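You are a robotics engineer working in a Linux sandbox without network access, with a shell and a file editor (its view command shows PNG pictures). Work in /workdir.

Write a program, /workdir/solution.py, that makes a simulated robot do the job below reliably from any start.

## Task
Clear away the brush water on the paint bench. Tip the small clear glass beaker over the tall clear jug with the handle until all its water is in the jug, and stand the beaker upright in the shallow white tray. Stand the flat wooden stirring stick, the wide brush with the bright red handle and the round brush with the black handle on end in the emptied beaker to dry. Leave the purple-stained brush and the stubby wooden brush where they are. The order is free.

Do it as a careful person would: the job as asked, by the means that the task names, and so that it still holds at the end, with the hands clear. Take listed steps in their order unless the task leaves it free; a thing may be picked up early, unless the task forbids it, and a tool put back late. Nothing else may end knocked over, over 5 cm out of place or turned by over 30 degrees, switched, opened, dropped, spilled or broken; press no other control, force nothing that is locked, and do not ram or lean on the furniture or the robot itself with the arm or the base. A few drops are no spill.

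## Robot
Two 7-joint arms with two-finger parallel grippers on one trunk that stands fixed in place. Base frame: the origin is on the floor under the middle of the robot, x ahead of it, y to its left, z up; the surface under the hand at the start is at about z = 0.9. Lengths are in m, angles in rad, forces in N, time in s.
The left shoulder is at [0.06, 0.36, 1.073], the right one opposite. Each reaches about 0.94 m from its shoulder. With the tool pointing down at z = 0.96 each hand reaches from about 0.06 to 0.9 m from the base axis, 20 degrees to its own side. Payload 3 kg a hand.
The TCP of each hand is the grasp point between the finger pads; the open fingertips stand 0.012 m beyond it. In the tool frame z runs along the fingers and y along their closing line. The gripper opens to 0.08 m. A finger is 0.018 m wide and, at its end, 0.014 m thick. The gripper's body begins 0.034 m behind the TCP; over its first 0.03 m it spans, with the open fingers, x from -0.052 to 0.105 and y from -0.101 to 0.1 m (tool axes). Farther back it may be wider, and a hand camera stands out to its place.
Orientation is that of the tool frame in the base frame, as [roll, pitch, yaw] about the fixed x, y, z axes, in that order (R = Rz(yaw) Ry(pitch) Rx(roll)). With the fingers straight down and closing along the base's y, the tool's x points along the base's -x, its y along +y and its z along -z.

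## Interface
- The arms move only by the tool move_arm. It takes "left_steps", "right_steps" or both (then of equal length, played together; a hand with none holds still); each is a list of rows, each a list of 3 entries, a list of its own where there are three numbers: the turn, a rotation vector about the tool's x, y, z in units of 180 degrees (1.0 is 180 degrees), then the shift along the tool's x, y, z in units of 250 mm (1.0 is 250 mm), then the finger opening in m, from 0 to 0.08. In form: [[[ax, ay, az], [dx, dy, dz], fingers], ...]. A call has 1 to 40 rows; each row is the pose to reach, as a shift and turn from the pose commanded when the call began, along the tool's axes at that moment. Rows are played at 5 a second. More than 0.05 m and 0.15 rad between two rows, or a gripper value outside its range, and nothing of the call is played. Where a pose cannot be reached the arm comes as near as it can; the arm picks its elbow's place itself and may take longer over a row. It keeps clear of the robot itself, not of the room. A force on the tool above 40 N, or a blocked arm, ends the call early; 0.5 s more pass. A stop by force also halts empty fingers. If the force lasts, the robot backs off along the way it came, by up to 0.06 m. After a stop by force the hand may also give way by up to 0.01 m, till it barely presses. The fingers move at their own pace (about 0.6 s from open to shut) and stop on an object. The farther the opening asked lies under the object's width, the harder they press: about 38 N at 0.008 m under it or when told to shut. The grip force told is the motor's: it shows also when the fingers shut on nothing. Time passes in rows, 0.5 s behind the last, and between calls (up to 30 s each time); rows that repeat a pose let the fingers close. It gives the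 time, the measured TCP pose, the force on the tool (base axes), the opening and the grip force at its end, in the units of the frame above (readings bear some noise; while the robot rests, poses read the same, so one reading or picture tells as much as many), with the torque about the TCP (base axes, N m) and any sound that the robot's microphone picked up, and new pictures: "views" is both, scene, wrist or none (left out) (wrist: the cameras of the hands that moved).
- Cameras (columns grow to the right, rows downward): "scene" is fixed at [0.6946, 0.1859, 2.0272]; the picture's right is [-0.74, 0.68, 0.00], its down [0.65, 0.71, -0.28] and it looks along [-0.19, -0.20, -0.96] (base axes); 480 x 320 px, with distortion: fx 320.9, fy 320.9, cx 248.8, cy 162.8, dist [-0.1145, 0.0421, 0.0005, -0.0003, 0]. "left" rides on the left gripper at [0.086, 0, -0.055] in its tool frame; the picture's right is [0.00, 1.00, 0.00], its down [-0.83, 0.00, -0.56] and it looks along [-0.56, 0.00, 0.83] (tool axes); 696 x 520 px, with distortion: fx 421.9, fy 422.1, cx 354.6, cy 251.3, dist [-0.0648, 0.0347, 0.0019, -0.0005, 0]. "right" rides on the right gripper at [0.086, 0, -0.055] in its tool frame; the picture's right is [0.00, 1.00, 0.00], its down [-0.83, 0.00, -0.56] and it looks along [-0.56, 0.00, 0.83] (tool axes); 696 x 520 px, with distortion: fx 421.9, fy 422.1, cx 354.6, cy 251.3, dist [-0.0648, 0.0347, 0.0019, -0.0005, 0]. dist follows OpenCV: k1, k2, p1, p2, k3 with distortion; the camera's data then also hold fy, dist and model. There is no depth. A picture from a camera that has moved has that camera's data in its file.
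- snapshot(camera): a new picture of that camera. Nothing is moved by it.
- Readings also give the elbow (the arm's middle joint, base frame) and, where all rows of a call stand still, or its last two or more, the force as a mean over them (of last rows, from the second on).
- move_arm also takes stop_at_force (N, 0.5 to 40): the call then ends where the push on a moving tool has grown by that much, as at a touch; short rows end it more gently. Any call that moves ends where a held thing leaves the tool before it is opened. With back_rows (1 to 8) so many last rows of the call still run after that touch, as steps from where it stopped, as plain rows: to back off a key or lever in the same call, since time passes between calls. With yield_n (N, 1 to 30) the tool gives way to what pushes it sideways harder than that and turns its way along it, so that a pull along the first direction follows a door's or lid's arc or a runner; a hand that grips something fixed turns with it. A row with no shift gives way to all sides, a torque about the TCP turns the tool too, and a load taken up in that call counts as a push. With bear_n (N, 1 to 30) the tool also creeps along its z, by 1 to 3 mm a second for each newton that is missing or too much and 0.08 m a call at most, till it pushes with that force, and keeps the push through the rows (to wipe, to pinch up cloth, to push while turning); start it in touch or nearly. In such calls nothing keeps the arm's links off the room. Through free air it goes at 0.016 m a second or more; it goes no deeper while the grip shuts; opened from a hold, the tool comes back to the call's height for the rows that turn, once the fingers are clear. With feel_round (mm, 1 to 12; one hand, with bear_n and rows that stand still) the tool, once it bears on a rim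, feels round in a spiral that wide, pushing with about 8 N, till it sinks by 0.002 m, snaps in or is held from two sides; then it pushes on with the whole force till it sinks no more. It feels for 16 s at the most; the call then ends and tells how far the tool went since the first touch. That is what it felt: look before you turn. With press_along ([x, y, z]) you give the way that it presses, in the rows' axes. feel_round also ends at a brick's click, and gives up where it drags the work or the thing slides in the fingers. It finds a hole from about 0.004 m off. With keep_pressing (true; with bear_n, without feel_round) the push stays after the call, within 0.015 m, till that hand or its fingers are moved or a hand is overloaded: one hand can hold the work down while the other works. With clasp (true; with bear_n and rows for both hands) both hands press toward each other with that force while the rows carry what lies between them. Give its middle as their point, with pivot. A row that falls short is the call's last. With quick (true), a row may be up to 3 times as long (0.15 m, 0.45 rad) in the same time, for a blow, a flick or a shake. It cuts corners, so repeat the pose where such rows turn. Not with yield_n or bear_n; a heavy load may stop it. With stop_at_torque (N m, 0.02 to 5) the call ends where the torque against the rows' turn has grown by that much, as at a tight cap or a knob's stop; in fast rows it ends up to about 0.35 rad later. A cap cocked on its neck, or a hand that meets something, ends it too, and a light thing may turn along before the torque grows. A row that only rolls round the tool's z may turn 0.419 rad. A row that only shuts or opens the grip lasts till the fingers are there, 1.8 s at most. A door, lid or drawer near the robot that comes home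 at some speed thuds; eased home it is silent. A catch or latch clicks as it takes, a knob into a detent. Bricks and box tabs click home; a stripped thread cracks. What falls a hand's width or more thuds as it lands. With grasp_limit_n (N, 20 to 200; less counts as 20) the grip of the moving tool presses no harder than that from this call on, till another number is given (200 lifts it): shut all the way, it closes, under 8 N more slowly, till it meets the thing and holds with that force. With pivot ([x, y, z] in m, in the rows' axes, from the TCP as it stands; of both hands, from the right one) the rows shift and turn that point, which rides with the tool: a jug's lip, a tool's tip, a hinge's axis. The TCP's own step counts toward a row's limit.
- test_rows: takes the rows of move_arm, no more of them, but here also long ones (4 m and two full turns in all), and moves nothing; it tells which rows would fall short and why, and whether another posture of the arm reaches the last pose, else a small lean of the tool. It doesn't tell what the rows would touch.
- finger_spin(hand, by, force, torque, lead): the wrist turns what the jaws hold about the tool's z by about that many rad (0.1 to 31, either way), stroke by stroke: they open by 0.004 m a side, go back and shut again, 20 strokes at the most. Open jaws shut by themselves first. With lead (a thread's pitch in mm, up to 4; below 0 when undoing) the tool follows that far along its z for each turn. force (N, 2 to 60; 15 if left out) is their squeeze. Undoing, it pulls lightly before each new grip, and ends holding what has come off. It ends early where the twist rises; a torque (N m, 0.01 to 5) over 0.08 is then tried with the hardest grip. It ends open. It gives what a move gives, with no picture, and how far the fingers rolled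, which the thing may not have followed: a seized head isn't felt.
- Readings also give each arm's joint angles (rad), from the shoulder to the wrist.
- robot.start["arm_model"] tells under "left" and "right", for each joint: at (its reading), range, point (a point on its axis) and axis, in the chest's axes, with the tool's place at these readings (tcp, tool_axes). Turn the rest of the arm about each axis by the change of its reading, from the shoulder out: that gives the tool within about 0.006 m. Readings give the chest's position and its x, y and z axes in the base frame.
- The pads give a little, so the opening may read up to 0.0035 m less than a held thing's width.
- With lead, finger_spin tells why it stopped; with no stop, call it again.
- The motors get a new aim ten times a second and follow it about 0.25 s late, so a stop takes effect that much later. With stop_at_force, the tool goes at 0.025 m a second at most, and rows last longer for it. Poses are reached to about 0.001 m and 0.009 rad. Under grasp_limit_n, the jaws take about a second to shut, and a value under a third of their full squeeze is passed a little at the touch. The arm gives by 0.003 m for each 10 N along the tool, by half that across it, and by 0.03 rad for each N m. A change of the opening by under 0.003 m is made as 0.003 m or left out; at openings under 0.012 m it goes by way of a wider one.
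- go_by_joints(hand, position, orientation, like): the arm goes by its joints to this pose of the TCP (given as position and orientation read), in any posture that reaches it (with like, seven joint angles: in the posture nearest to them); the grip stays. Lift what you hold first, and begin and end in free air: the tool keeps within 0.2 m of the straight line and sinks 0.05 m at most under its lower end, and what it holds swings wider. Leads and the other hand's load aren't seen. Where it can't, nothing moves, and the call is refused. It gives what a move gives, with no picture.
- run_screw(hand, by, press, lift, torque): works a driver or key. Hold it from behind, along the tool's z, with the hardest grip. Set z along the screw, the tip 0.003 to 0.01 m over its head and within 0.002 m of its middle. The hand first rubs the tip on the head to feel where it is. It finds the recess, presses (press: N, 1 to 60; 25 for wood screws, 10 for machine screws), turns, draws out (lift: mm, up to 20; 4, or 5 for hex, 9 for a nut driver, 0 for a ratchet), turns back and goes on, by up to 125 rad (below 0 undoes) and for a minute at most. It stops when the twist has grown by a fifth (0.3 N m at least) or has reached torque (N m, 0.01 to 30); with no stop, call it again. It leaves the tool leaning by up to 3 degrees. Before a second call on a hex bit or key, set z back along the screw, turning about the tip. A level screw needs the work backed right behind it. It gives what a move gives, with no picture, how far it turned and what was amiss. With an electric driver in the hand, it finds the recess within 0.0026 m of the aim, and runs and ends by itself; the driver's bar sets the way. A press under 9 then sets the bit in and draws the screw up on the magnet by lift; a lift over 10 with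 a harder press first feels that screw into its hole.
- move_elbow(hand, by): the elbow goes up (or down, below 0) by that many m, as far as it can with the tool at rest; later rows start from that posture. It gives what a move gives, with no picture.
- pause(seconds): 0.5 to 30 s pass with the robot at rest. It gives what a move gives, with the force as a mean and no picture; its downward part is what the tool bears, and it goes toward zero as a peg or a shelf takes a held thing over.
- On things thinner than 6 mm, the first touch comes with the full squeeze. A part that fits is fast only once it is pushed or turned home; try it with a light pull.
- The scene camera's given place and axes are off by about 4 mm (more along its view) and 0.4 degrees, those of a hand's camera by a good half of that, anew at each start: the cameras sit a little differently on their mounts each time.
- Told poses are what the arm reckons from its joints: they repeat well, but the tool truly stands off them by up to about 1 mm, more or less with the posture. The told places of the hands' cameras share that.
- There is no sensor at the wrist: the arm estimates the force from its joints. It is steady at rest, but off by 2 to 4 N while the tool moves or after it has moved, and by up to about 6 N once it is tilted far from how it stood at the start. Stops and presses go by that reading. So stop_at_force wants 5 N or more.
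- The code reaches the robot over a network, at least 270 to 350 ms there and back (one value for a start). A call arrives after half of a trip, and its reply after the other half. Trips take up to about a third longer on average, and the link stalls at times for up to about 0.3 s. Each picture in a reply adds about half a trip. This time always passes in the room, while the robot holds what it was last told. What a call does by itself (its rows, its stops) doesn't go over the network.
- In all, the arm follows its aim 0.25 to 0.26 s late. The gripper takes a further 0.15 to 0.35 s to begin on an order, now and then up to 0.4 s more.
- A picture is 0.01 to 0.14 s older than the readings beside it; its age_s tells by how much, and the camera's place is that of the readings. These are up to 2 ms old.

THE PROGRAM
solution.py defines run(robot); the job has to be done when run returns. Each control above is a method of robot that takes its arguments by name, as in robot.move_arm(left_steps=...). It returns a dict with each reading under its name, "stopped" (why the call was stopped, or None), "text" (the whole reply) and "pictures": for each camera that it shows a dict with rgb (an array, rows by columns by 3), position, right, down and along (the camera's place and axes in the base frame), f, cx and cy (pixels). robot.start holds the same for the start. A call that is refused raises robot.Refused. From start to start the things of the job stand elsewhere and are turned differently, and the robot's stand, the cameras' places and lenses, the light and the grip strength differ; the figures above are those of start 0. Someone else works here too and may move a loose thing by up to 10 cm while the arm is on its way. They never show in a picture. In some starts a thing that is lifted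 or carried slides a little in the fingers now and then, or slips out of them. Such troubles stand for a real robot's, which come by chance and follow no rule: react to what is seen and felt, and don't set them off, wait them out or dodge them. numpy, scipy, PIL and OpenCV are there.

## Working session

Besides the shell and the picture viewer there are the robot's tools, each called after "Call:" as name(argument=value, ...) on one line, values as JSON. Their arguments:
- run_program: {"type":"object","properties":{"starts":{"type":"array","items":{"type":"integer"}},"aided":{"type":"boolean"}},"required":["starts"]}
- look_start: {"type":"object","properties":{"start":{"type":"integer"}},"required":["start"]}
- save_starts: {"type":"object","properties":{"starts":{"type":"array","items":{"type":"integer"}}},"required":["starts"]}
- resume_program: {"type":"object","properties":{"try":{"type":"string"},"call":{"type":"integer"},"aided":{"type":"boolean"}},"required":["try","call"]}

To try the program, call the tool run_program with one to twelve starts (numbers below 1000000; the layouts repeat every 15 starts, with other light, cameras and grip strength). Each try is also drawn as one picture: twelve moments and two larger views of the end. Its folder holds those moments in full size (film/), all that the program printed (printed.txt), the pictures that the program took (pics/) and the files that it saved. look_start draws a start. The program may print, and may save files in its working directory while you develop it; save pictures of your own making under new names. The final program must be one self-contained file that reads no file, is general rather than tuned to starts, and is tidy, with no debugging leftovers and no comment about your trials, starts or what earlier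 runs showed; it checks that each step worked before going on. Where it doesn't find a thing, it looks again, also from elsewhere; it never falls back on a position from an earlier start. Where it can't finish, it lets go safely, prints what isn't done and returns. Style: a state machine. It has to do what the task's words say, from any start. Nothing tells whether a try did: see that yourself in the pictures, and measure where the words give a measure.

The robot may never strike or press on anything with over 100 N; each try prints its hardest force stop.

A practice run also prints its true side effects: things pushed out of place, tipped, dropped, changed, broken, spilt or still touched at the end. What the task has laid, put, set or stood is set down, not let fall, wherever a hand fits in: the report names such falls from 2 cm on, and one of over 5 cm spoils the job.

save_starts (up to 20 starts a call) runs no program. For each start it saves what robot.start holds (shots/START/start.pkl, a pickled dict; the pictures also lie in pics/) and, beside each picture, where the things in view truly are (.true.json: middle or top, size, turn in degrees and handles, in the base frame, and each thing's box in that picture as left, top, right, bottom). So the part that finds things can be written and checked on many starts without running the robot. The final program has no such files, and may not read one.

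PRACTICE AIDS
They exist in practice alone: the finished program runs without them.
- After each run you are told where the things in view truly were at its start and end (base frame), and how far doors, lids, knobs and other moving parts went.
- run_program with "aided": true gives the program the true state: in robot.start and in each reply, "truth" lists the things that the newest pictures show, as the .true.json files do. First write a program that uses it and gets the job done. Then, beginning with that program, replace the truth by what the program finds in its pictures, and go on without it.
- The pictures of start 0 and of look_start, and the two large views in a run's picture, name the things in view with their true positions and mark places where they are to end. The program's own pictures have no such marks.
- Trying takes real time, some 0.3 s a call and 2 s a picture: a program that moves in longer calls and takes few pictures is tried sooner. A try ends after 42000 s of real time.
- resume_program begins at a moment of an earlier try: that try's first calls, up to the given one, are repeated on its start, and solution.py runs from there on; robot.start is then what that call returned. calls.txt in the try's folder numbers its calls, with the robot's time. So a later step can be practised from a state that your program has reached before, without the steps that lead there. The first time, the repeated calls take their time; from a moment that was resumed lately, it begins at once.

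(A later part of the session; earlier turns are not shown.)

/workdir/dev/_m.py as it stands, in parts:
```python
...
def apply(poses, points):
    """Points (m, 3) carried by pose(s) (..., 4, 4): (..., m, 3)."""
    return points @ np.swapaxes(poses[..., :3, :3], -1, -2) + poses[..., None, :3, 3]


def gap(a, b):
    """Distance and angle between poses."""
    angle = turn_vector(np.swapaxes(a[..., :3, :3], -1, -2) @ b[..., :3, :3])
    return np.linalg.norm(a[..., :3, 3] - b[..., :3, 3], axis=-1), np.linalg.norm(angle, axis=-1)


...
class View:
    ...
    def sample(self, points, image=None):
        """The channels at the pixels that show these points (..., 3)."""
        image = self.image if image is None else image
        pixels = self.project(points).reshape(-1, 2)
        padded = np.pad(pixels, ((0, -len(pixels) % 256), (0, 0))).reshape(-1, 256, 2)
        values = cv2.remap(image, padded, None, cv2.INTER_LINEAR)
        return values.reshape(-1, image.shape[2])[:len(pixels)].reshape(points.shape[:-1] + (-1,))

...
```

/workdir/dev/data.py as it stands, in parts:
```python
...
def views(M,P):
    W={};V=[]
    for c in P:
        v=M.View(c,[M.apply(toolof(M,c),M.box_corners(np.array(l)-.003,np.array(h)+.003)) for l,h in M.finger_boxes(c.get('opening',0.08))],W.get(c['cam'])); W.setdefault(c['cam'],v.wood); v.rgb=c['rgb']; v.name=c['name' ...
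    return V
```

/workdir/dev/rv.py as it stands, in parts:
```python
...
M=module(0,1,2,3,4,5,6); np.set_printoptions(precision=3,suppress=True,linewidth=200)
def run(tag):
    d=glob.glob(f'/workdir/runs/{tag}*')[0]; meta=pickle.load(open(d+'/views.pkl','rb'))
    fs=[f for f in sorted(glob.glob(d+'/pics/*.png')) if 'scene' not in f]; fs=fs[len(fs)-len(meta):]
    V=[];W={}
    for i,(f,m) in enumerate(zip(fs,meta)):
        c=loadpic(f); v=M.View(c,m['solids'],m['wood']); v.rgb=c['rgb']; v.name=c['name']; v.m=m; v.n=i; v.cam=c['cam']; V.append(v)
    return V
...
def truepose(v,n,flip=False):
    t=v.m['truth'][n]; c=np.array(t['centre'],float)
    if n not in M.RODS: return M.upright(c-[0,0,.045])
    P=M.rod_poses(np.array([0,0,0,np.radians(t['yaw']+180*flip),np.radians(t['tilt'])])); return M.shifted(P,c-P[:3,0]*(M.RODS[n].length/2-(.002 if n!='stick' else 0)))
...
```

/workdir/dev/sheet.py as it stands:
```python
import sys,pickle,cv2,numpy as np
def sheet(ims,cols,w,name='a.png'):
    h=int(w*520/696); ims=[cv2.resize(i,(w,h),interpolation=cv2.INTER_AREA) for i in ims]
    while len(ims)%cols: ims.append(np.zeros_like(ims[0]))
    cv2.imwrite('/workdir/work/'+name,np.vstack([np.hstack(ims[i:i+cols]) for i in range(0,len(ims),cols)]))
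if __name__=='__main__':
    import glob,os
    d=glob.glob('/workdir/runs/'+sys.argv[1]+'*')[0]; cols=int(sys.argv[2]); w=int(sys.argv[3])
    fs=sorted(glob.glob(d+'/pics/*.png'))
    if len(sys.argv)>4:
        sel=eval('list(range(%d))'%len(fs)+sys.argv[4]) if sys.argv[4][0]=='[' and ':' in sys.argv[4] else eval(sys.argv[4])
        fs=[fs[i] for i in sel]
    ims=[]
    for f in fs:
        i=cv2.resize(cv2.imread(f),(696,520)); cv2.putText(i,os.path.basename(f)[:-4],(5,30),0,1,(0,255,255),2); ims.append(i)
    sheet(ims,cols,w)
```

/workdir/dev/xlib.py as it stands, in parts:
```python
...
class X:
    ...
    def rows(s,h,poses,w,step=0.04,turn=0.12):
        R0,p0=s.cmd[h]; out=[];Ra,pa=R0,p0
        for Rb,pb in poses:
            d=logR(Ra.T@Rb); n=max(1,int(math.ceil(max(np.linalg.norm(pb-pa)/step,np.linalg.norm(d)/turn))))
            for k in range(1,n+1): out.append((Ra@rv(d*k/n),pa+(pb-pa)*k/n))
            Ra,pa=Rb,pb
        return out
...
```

View /workdir/work/a.png

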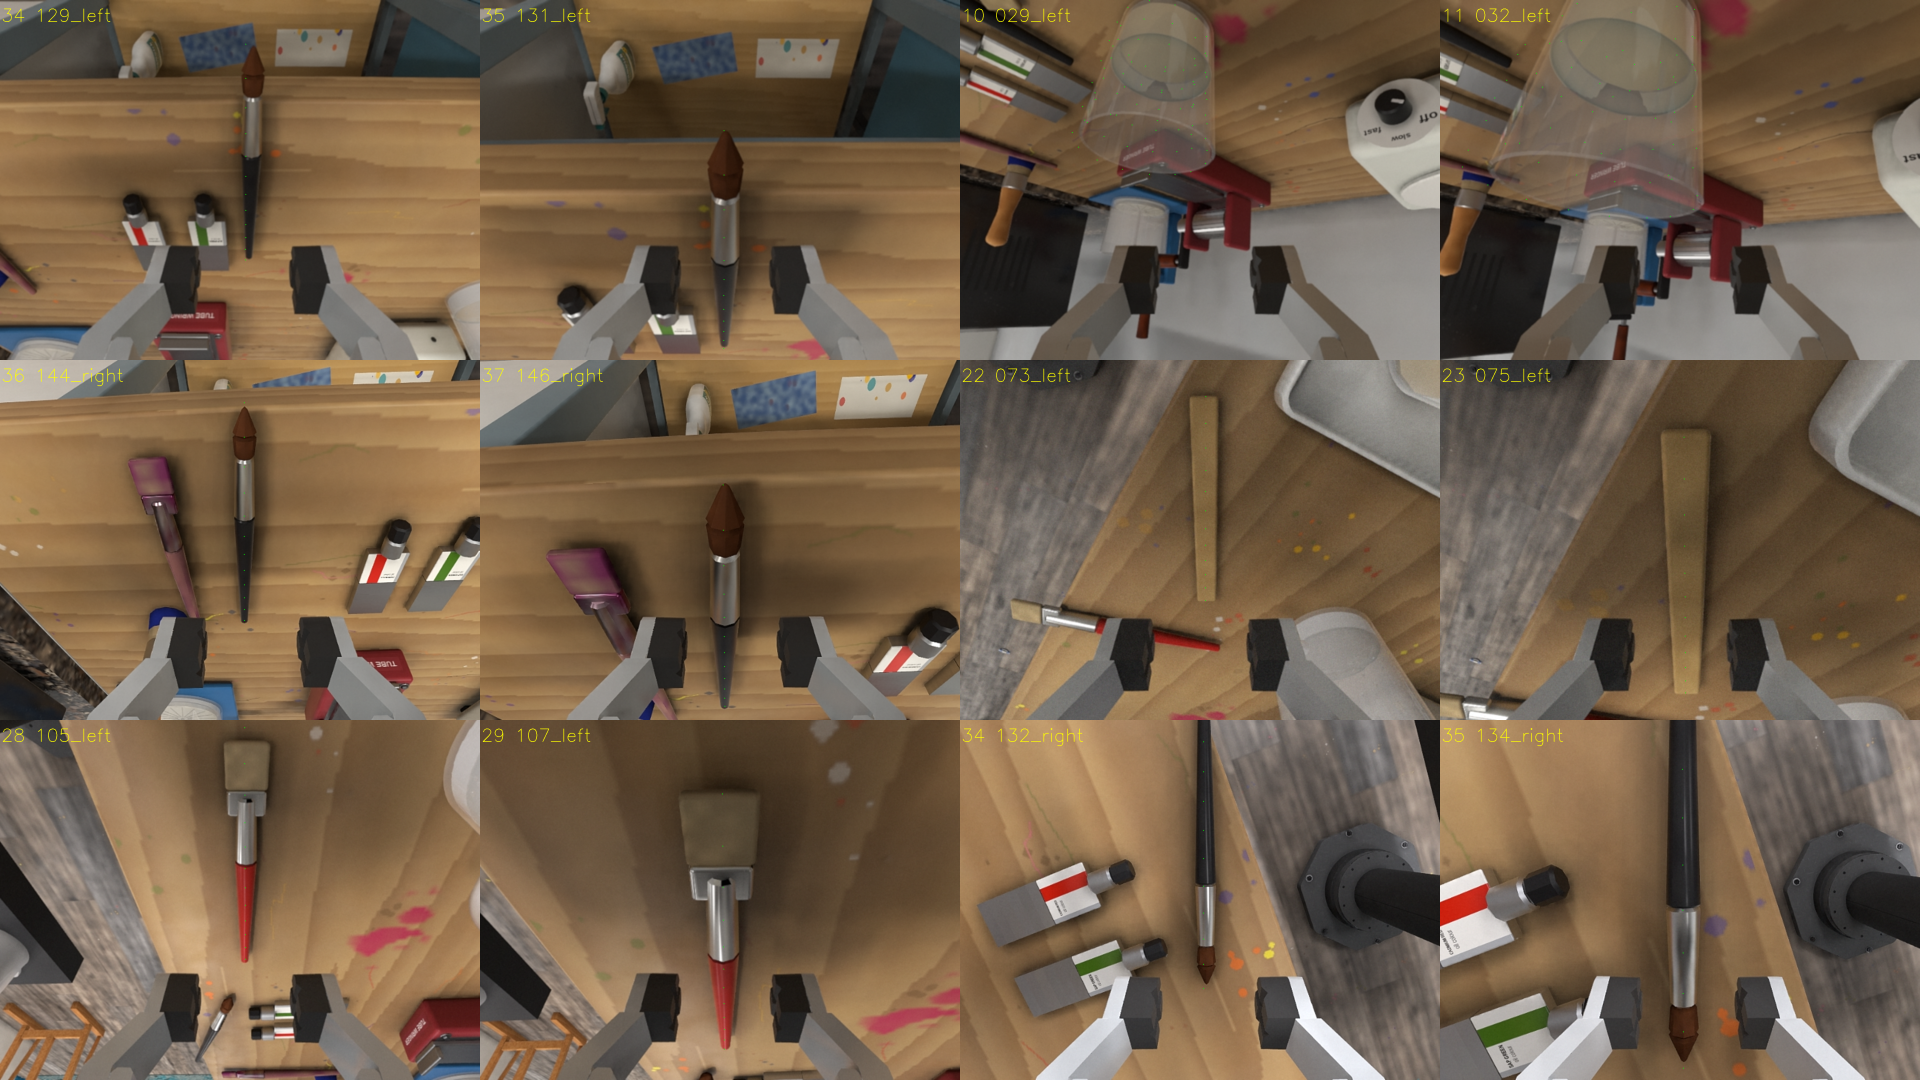

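View /workdir/runs/011_start44/film.png

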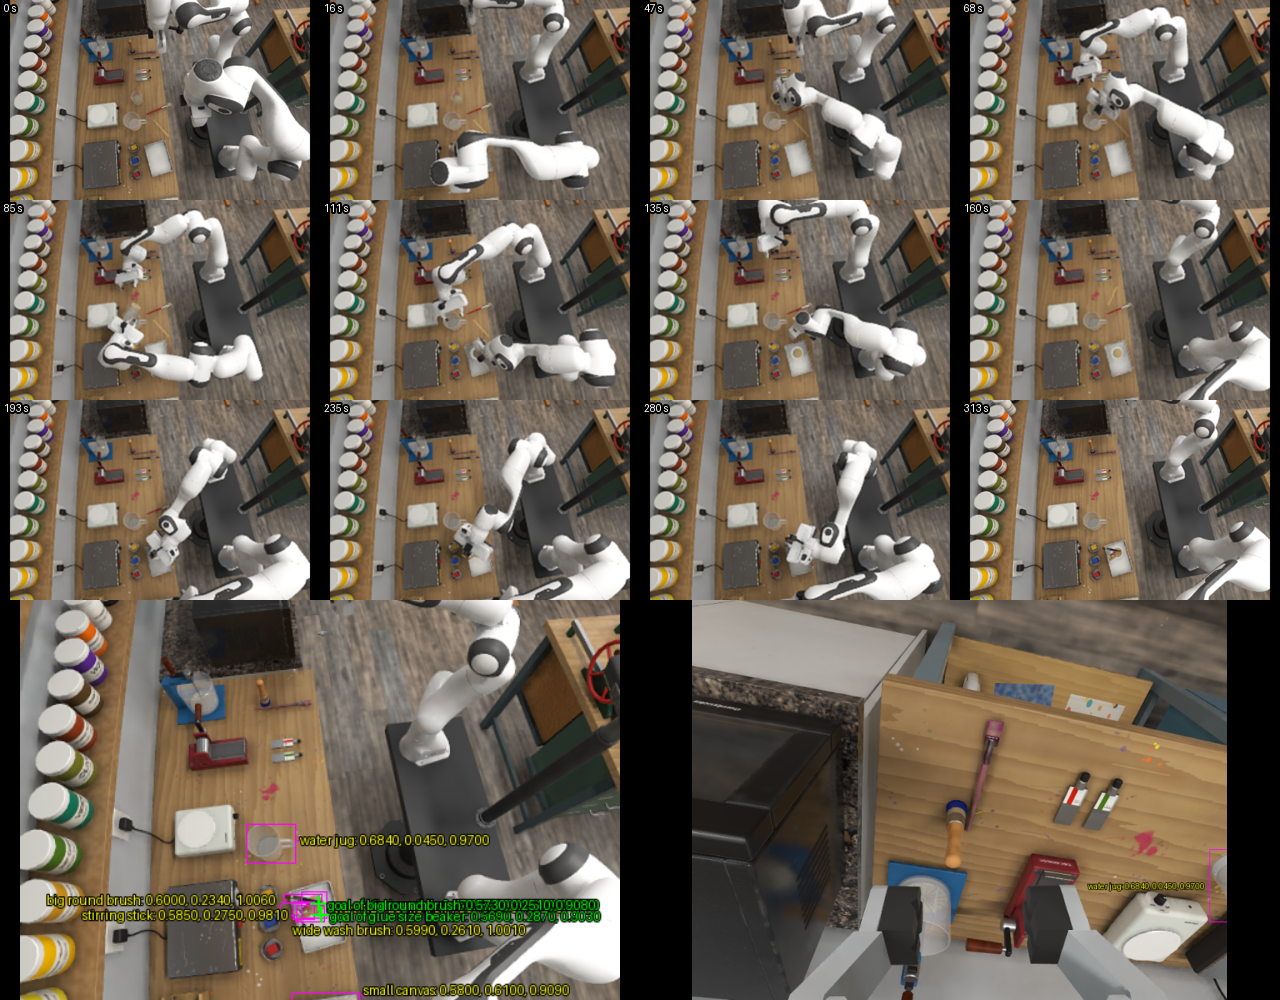

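```bash
cd /workdir/dev; ls -d ../runs/*/ | wc -l; for d in ../runs/*/; do [ -f $d/views.pkl ] && echo -n "$(basename $d) "; done; echo; cat > t21.py <<'E'
from rv import *
import os
N=[]
for d in sorted(glob.glob('/workdir/runs/*/views.pkl')):
    tag=d.split('/')[-2]
    try: V=run(tag)
    except Exception as e: print(tag,'skip',e); continue
    for v in V:
        m=v.m; a=m.get('aim')
        if m.get('state') in('take_rod','take_beaker') and a in m['places'] and not m['hold']:
            T=m['tools'][v.cam]; z=T[2,3]
            N.append((tag,v.n,a,v.cam,round(z,3)))
print(len(N))
for x in N: print(x,end=' ')
E
python3 t21.py; cat ../runs/011_start36/log.txt | cut -c1-170 | sed -n 25,60p
```

```text
26
008_start0 010_start0 011_start31 011_start35 011_start36 011_start40 011_start44 
92
('008_start0', 10, 'beaker', 'right', np.float64(1.065)) ('008_start0', 11, 'beaker', 'right', np.float64(1.013)) ('008_start0', 20, 'stick', 'left', np.float64(1.013)) ('008_start0', 21, 'stick', 'left', np.float64(0.942)) ('010_start0', 10, 'stick', 'left', np.float64(1.012)) ('010_start0', 11, 'stick', 'left', np.float64(0.944)) ('010_start0', 26, 'wide', 'right', np.float64(1.006)) ('010_start0', 27, 'wide', 'right', np.float64(0.943)) ('010_start0', 34, 'round', 'right', np.float64(1.006)) ('010_start0', 55, 'stick', 'left', np.float64(1.012)) ('010_start0', 96, 'round', 'right', np.float64(1.006)) ('011_start31', 10, 'beaker', 'right', np.float64(1.062)) ('011_start31', 11, 'beaker', 'right', np.float64(1.021)) ('011_start31', 22, 'stick', 'left', np.float64(1.023)) ('011_start31', 23, 'stick', 'left', np.float64(0.943)) ('011_start31', 28, 'wide', 'left', np.float64(1.024)) ('011_start31', 29, 'wide', 'left', np.float64(0.944)) ('011_start31', 34, 'round', 'right', np.float64(1.025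)) ('011_start31', 35, 'round', 'right', np.float64(0.943)) ('011_start31', 39, 'round', 'right', np.float64(1.024)) ('011_start31', 40, 'round', 'right', np.float64(0.943)) ('011_start31', 44, 'round', 'right', np.float64(1.024)) ('011_start31', 45, 'round', 'right', np.float64(0.943)) ('011_start31', 49, 'round', 'right', np.float64(1.024)) ('011_start31', 50, 'round', 'right', np.float64(0.944)) ('011_start31', 54, 'round', 'right', np.float64(1.024)) ('011_start31', 55, 'round', 'right', np.float64(0.944)) ('011_start31', 59, 'round', 'right', np.float64(1.023)) ('011_start31', 60, 'round', 'right', np.float64(0.944)) ('011_start35', 10, 'beaker', 'left', np.float64(1.063)) ('011_start35', 11, 'beaker', 'left', np.float64(1.02)) ('011_start35', 22, 'stick', 'left', np.float64(1.023)) ('011_start35', 23, 'stick', 'left', np.float64(0.943)) ('011_start35', 28, 'wide', 'right', np.float64(1.023)) ('011_start35', 29, 'wide', 'right', np.float64(0.943)) ('011_start35', 34, 'round', 'left', np.float64(1.025)) ('011_start35', 35, 'round', 'left', np.float64(0.943)) ('011_start35', 39, 'round', 'left', np.float64(1.024)) ('011_start35', 40, 'round', 'left', np.float64(0.944)) ('011_start35', 44, 'round', 'left', np.float64(1.022)) ('011_start35', 45, 'round', 'left', np.float64(0.945)) ('011_start35', 49, 'round', 'left', np.float64(1.024)) ('011_start35', 50, 'round', 'left', np.float64(0.944)) ('011_start35', 54, 'round', 'left', np.float64(1.024)) ('011_start35', 55, 'round', 'left', np.float64(0.944)) ('011_start35', 59, 'round', 'left', np.float64(1.024)) ('011_start35', 60, 'round', 'left', np.float64(0.943)) ('011_start36', 10, 'beaker', 'right', np.float64(1.063)) ('011_start36', 11, 'beaker', 'right', np.float64(1.021)) ('011_start36', 22, 'stick', 'left', np.float64(1.024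)) ('011_start36', 23, 'stick', 'left', np.float64(0.942)) ('011_start36', 24, 'stick', 'left', np.float64(1.024)) ('011_start36', 25, 'stick', 'left', np.float64(1.024)) ('011_start36', 26, 'stick', 'left', np.float64(0.942)) ('011_start36', 30, 'stick', 'left', np.float64(1.023)) ('011_start36', 31, 'stick', 'left', np.float64(0.944)) ('011_start36', 35, 'wide', 'right', np.float64(1.023)) ('011_start36', 36, 'wide', 'right', np.float64(0.943)) ('011_start36', 37, 'wide', 'left', np.float64(1.024)) ('011_start36', 38, 'wide', 'left', np.float64(0.944)) ('011_start36', 43, 'round', 'right', np.float64(1.024)) ('011_start36', 44, 'round', 'right', np.float64(0.944)) ('011_start36', 45, 'round', 'right', np.float64(1.023)) ('011_start36', 46, 'round', 'right', np.float64(1.024)) ('011_start36', 47, 'round', 'right', np.float64(0.944)) ('011_start36', 48, 'round', 'right', np.float64(1.023)) ('011_start36', 49, 'round', 'right', np.float64(1.024)) ('011_start36', 50, 'round', 'right', np.float64(0.944)) ('011_start36', 51, 'stick', 'left', np.float64(1.023)) ('011_start36', 52, 'stick', 'left', np.float64(0.943)) ('011_start36', 56, 'stick', 'left', np.float64(1.023)) ('011_start36', 57, 'stick', 'left', np.float64(0.943)) ('011_start36', 61, 'stick', 'left', np.float64(1.023)) ('011_start36', 62, 'stick', 'left', np.float64(0.944)) ('011_start40', 10, 'beaker', 'right', np.float64(1.065)) ('011_start40', 11, 'beaker', 'right', np.float64(1.014)) ('011_start40', 22, 'stick', 'left', np.float64(1.023)) ('011_start40', 23, 'stick', 'left', np.float64(0.943)) ('011_start40', 28, 'wide', 'left', np.float64(1.024)) ('011_start40', 29, 'wide', 'left', np.float64(0.944)) ('011_start40', 34, 'round', 'right', np.float64(1.023)) ('011_start40', 35, 'round', 'right', np.float64(0.943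)) ('011_start44', 10, 'beaker', 'left', np.float64(1.063)) ('011_start44', 11, 'beaker', 'left', np.float64(1.02)) ('011_start44', 22, 'stick', 'left', np.float64(1.023)) ('011_start44', 23, 'stick', 'left', np.float64(0.943)) ('011_start44', 24, 'stick', 'right', np.float64(1.023)) ('011_start44', 25, 'stick', 'right', np.float64(0.943)) ('011_start44', 30, 'wide', 'right', np.float64(1.022)) ('011_start44', 31, 'wide', 'right', np.float64(0.943)) ('011_start44', 36, 'round', 'right', np.float64(1.024)) ('011_start44', 37, 'round', 'right', np.float64(0.944))  102.4    9m   watch left bearing 100 rise 46 dist 0.40
 102.4    9m   held beaker [18, 19] 0.43 at 0.623,0.204,0.993 tilt 4 err [-1.1  1.5 -1.5] T yaw -171.0 tilt 5 change [5. 4.] | nominal  [ 0.7  1.  -1.3] 
 102.4    9m   refit tray [18, 19] 0.92 at 0.621,0.234,0.904 err [-2.2  0.3  1. ] T yaw -80.0 tilt None
 108.0    9m    STOP move_arm stopped in row 17 (right hand): the force on the tool changed by as much as was asked; the commanded pose now  [('right', 0.0046, [0.6161, 0
 108.0    9m   feel right [-0.7  0.8  8.9] [0.4, 0.1, -0.2]
 112.4    9m    TRUTH moved beaker [624. 202. 995.] -> [620. 205. 949.] -170.0 0
 112.4    9m   refit beaker [20, 21] 0.86 at 0.620,0.206,0.949 tilt 0 err [-0.2  1.1  0. ] T yaw -170.0 tilt 0
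 112.4    9m TAKE_ROD stick
 132.0   10m   move left cost 2.2 az -122 grip [146.    0.   10.5] dq 0.02
 132.0   10m   refit stick [22] 0.59 at 0.560,-0.046,0.902 az 58 rise 0 err [-2.  -1.5  0.5] T yaw -122.0 tilt 0
 134.7   10m    TRUTH moved stick [562. -45. 902.] -> [601.  19. 902.] -122.0 0
 134.7   10m   refit stick [23] 0.33 at 0.560,-0.047,0.902 az 58 rise 0 err [-41.5 -66.2   0.5] T yaw -122.0 tilt 0
 134.7   10m   seek stick [23] None
 137.9   10m   feel left [0.5 0.4 0.1] [-0.6, 1.8, -0.4]
 139.9   10m   shut left 0.0 18.2
 139.9   10m !!! TROUBLE the fingers did not close on the stick
 139.9   10m RECOVER stick
 144.3   10m TAKE_ROD stick
 152.8   11m   move left cost 3.9 az -122 grip [147.5   0.   13. ] dq 0.04
 152.8   11m   refit stick [24] 0.15 at 0.574,-0.023,0.902 az 58 rise 0 err [-26.8 -42.1   0.5] T yaw -122.0 tilt 0
 152.8   11m   seek stick [24] 0.51 at 0.601,0.021,0.902 az 58 rise 0 err [0.3 1.7 0.5] T yaw -122.0 tilt 0
 158.9   11m   move left cost 0.8 az 58 grip [146.    0.   10.5] dq 0.06
 158.9   11m   refit stick [25] 0.44 at 0.603,0.023,0.902 az 58 rise 0 err [1.6 4.1 0.5] T yaw -122.0 tilt 0
 158.9   11m   seek stick [25] None
 161.7   11m   refit stick [26] 0.25 at 0.598,0.017,0.902 az 59 rise 0 err [-2.6 -1.5  0.5] T yaw -122.0 tilt 0
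 161.7   11m   seek stick [26] None
 161.7   11m !!! TROUBLE the stick is not where it was
 161.7   11m RECOVER stick
 164.6   11m SEARCH stick
 184.6   12m   seek stick [27, 28, 29] 0.65 at 0.600,0.019,0.902 az 58 rise 0 err [-1.5  0.3  0.5] T yaw -122.0 tilt 0
 184.6   12m TAKE_ROD stick
 197.6   12m   move left cost 1.1 az 58 grip [146.    0.   10.5] dq 0.02
 197.6   12m   refit stick [30] 0.44 at 0.602,0.023,0.902 az 58 rise 0 err [0.8 3.6 0.5] T yaw -122.0 tilt 0
 197.6   12m   seek stick [30] None
 200.4   12m   refit stick [31] 0.26 at 0.599,0.019,0.902 az 59 rise 0 err [-1.6  0.4  0.5] T yaw -122.0 tilt 0
 200.4   12m   seek stick [31] None
```

```bash
cd /workdir/dev; cat > near.py <<'E'
from rv import *
import os
def collect():
    N=[]
    for d in sorted(glob.glob('/workdir/runs/*/views.pkl')):
        tag=d.split('/')[-2]; V=run(tag); last=None
        for v in V:
            m=v.m; a=m.get('aim')
            if m.get('state')=='take_rod' and a in m['places'] and not m['hold'] and a in m['truth']:
                z=m['tools'][v.cam][2,3]; P=m['places'][a]; v.tag=tag; v.aim=a; v.near=z<.97
                v.P=P; v.T=min((truepose(v,a,f) for f in (0,1)),key=lambda T:M.gap(T,P)[1])
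                key=(tag,a,v.near,v.cam,tuple(np.round(v.T[:2,3],2)),tuple(np.round(m['tools'][v.cam][:3,2],1)))
                if key not in [x.key for x in N]: v.key=key; N.append(v)
    return N
E
cat > t22.py <<'E'
from near import *
N=[v for v in collect() if v.near]; N.sort(key=lambda v:v.aim)
xs=np.arange(-.03,.24,.0006); ys=np.arange(-.02,.02,.0006); rows=[]
for v in N:
    pts=M.apply(v.T,np.stack(np.broadcast_arrays(xs[None],ys[:,None],0.),-1).reshape(-1,3)).reshape(len(ys),len(xs),3)
    rgb=v.sample(pts,v.rgb.astype(np.float32))[...,::-1]; c=v.sample(pts)
    ch=[np.repeat(np.clip(128+g*c[...,i],0,255)[...,None],3,2)*c[...,3:] for i,g in ((0,150),(1,200),(2,500))]
    r=np.hstack([rgb]+ch).astype(np.uint8).copy(); cv2.putText(r,f'{v.tag[-2:]} {v.n}',(2,14),0,.5,(0,255,255),1); rows.append(r)
cv2.imwrite('/workdir/work/a.png',np.vstack(rows)); print(len(N))
E
python3 t22.py
```

```text
20
```

View /workdir/work/a.png

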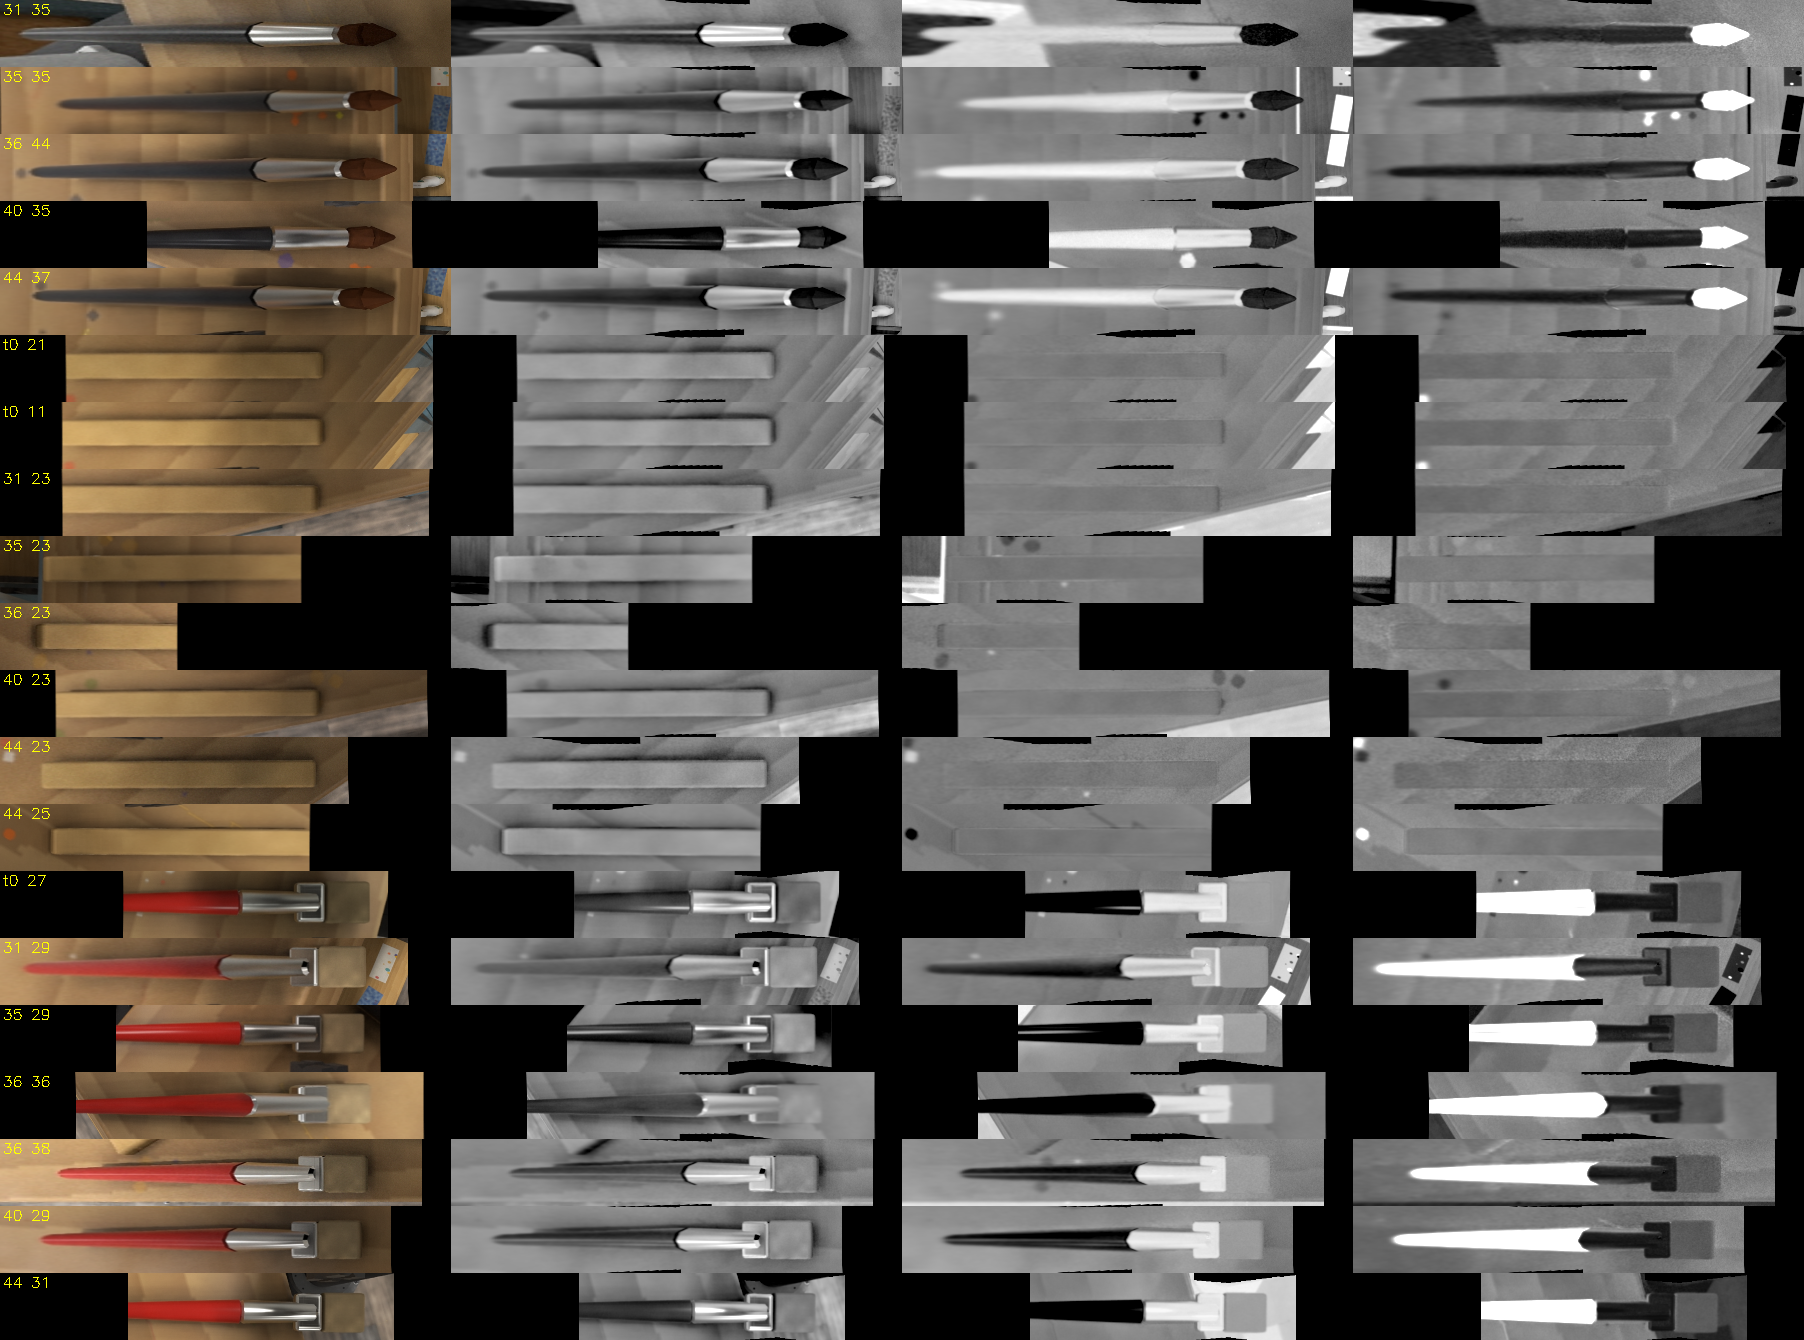

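```bash
cd /workdir/dev; cat data.py t4.py ed.py; cp -r p?_*.py debug.py bak1/; ls; ls ../shots | head -30; ls ../shots/0 ../shots/0/pics
```

```text
import glob,json,pickle,cv2,numpy as np,os
def loadpic(f):
    c=json.load(open(f[:-4]+'.json')); c['rgb']=np.ascontiguousarray(cv2.imread(f)[...,::-1]); c['name']=os.path.basename(f)[:-4]; c['cam']=c['name'].split('_')[1]; return c
def tru(T):
    d={}
    for L in T:
        for t in L: d[t['name']]=t
    j=d['water jug']; a=np.radians(j['yaw'])
    o={'beaker':np.array(d['glue size beaker']['centre'][:2]),'jug':np.array(j['centre'][:2])-0.022*np.array([np.cos(a),np.sin(a)]),'handle':a,
       'tray':(np.array(d['white paint tray']['top'][:2]),np.radians(d['white paint tray']['yaw']))}
    for k,n in(('stick','stirring stick'),('wide','wide wash brush'),('round','big round brush')): o[k]=(np.array(d[n]['centre'][:2]),np.radians(d[n]['yaw']))
    return o
def survey(s):
    d=glob.glob(f'/workdir/runs/00[567]_start{s}')[0]
    return [loadpic(f) for f in sorted(glob.glob(d+'/pics/*.png')) if 'scene' not in f],tru(pickle.load(open(d+'/truth.pkl','rb')))
def start(s):
    d=f'/workdir/shots/{s}/pics/'
    return [loadpic(d+f'000_{c}.png') for c in('left','right')],tru([json.load(open(d+f'000_{c}.true.json'))['things'] for c in('scene','left','right')])
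def module(*parts):
    import types
    src=''.join(open(f).read() for p in parts for f in sorted(glob.glob(f'/workdir/dev/p{p}_*.py')))
    open('/workdir/dev/_m.py','w').write(src); import importlib,_m; return importlib.reload(_m)
def toolof(M,c):
    A=np.array([c[k] for k in('right','down','along')]).T
    Ct=np.array([[0,1,0],[-0.8266,0,-0.5627],[-0.5627,0,0.8266]]).T
    R=A@Ct.T; return M.pose(R,np.array(c['position'])-R@[0.086,0,-0.055])
def views(M,P):
    W={};V=[]
    for c in P:
        v=M.View(c,[M.apply(toolof(M,c),M.box_corners(np.array(l)-.003,np.array(h)+.003)) for l,h in M.finger_boxes(c.get('opening',0.08))],W.get(c['cam'])); W.setdefault(c['cam'],v.wood); v.rgb=c['rgb']; v.name=c['name']; V.append(v)
    return V
from data import *; import time,sys
M=module(0,1,2); np.set_printoptions(precision=1,suppress=True,linewidth=200)
for s in (range(15,30) if sys.argv[1]=='s' else range(15)):
    P,T=(survey if sys.argv[1]=='s' else start)(s); t0=time.time(); V=views(M,P); o=f'{s} '
    j=M.find_vessel(V,M.JUG); b=M.find_vessel(V,M.BEAKER,not_near=j.pose[:3,3]); t1=time.time()
    for n,f in(('jug',j),('beaker',b)): o+=f'{n[0]} {(f.pose[:2,3]-T[n])*1000} {f.score:.2f} '
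    o+=f'h {np.degrees(M.wrap(M.jug_handle(V,j.pose[:3,3])-T["handle"])):.0f} '
    f=M.find_tray(V); o+=f't {(f.pose[:2,3]-T["tray"][0])*1000} {np.degrees(M.wrap(2*(M.azimuth(f.pose[:3,0])-T["tray"][1]))/2):.0f} {f.score:.2f} '; t2=time.time()
    for k,r in M.RODS.items():
        f=M.find_rod(V,r,M.AREA,lambda p:1); c=M.apply(f.pose,np.array([[r.length/2,0,0]]))[0]; u=M.heading(T[k][1])[:2]; e=c[:2]-T[k][0]; da=M.azimuth(f.pose[:3,0])-T[k][1]
        o+=f'{k[0]} {np.array([e@u,e[1]*u[0]-e[0]*u[1]])*1000} {np.degrees(M.wrap(2*da)/2 if k=="stick" else M.wrap(da)):.0f} {f.score:.2f} '
    print(o,f'{t1-t0:.0f} {t2-t1:.0f} {time.time()-t2:.0f}',flush=True)
def sub(f,*pairs):
    s=open(f).read()
    for a,b in pairs:
        assert s.count(a)==1,(f,a,s.count(a)); s=s.replace(a,b)
    open(f,'w').write(s)
_m.py
bak1
build.sh
cam.py
data.py
debug.py
e1.py
e2.py
e3.py
e4.py
ed.py
fails.pkl
fake.py
kin.py
near.py
p0_head.py
p1_view.py
p2_find.py
p3_bench.py
p4_arm.py
p5_plan.py
p6_job.py
rv.py
sheet.py
smoke.py
t1.py
t10.py
t11.py
t12.py
t13.py
t14.py
t15.py
t16.py
t17.py
t18.py
t19.py
t2.py
t20.py
t21.py
t22.py
t3.py
t4.py
t5.py
t6.py
t6b.py
t7.py
t8.py
t9.py
xlib.py
0
1
10
11
12
13
14
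2
3
4
5
6
7
8
9
../shots/0:
pics
start.pkl

../shots/0/pics:
000_left.json
000_left.png
000_left.true.json
000_right.json
000_right.png
000_right.true.json
000_scene.json
000_scene.png
000_scene.true.json
```

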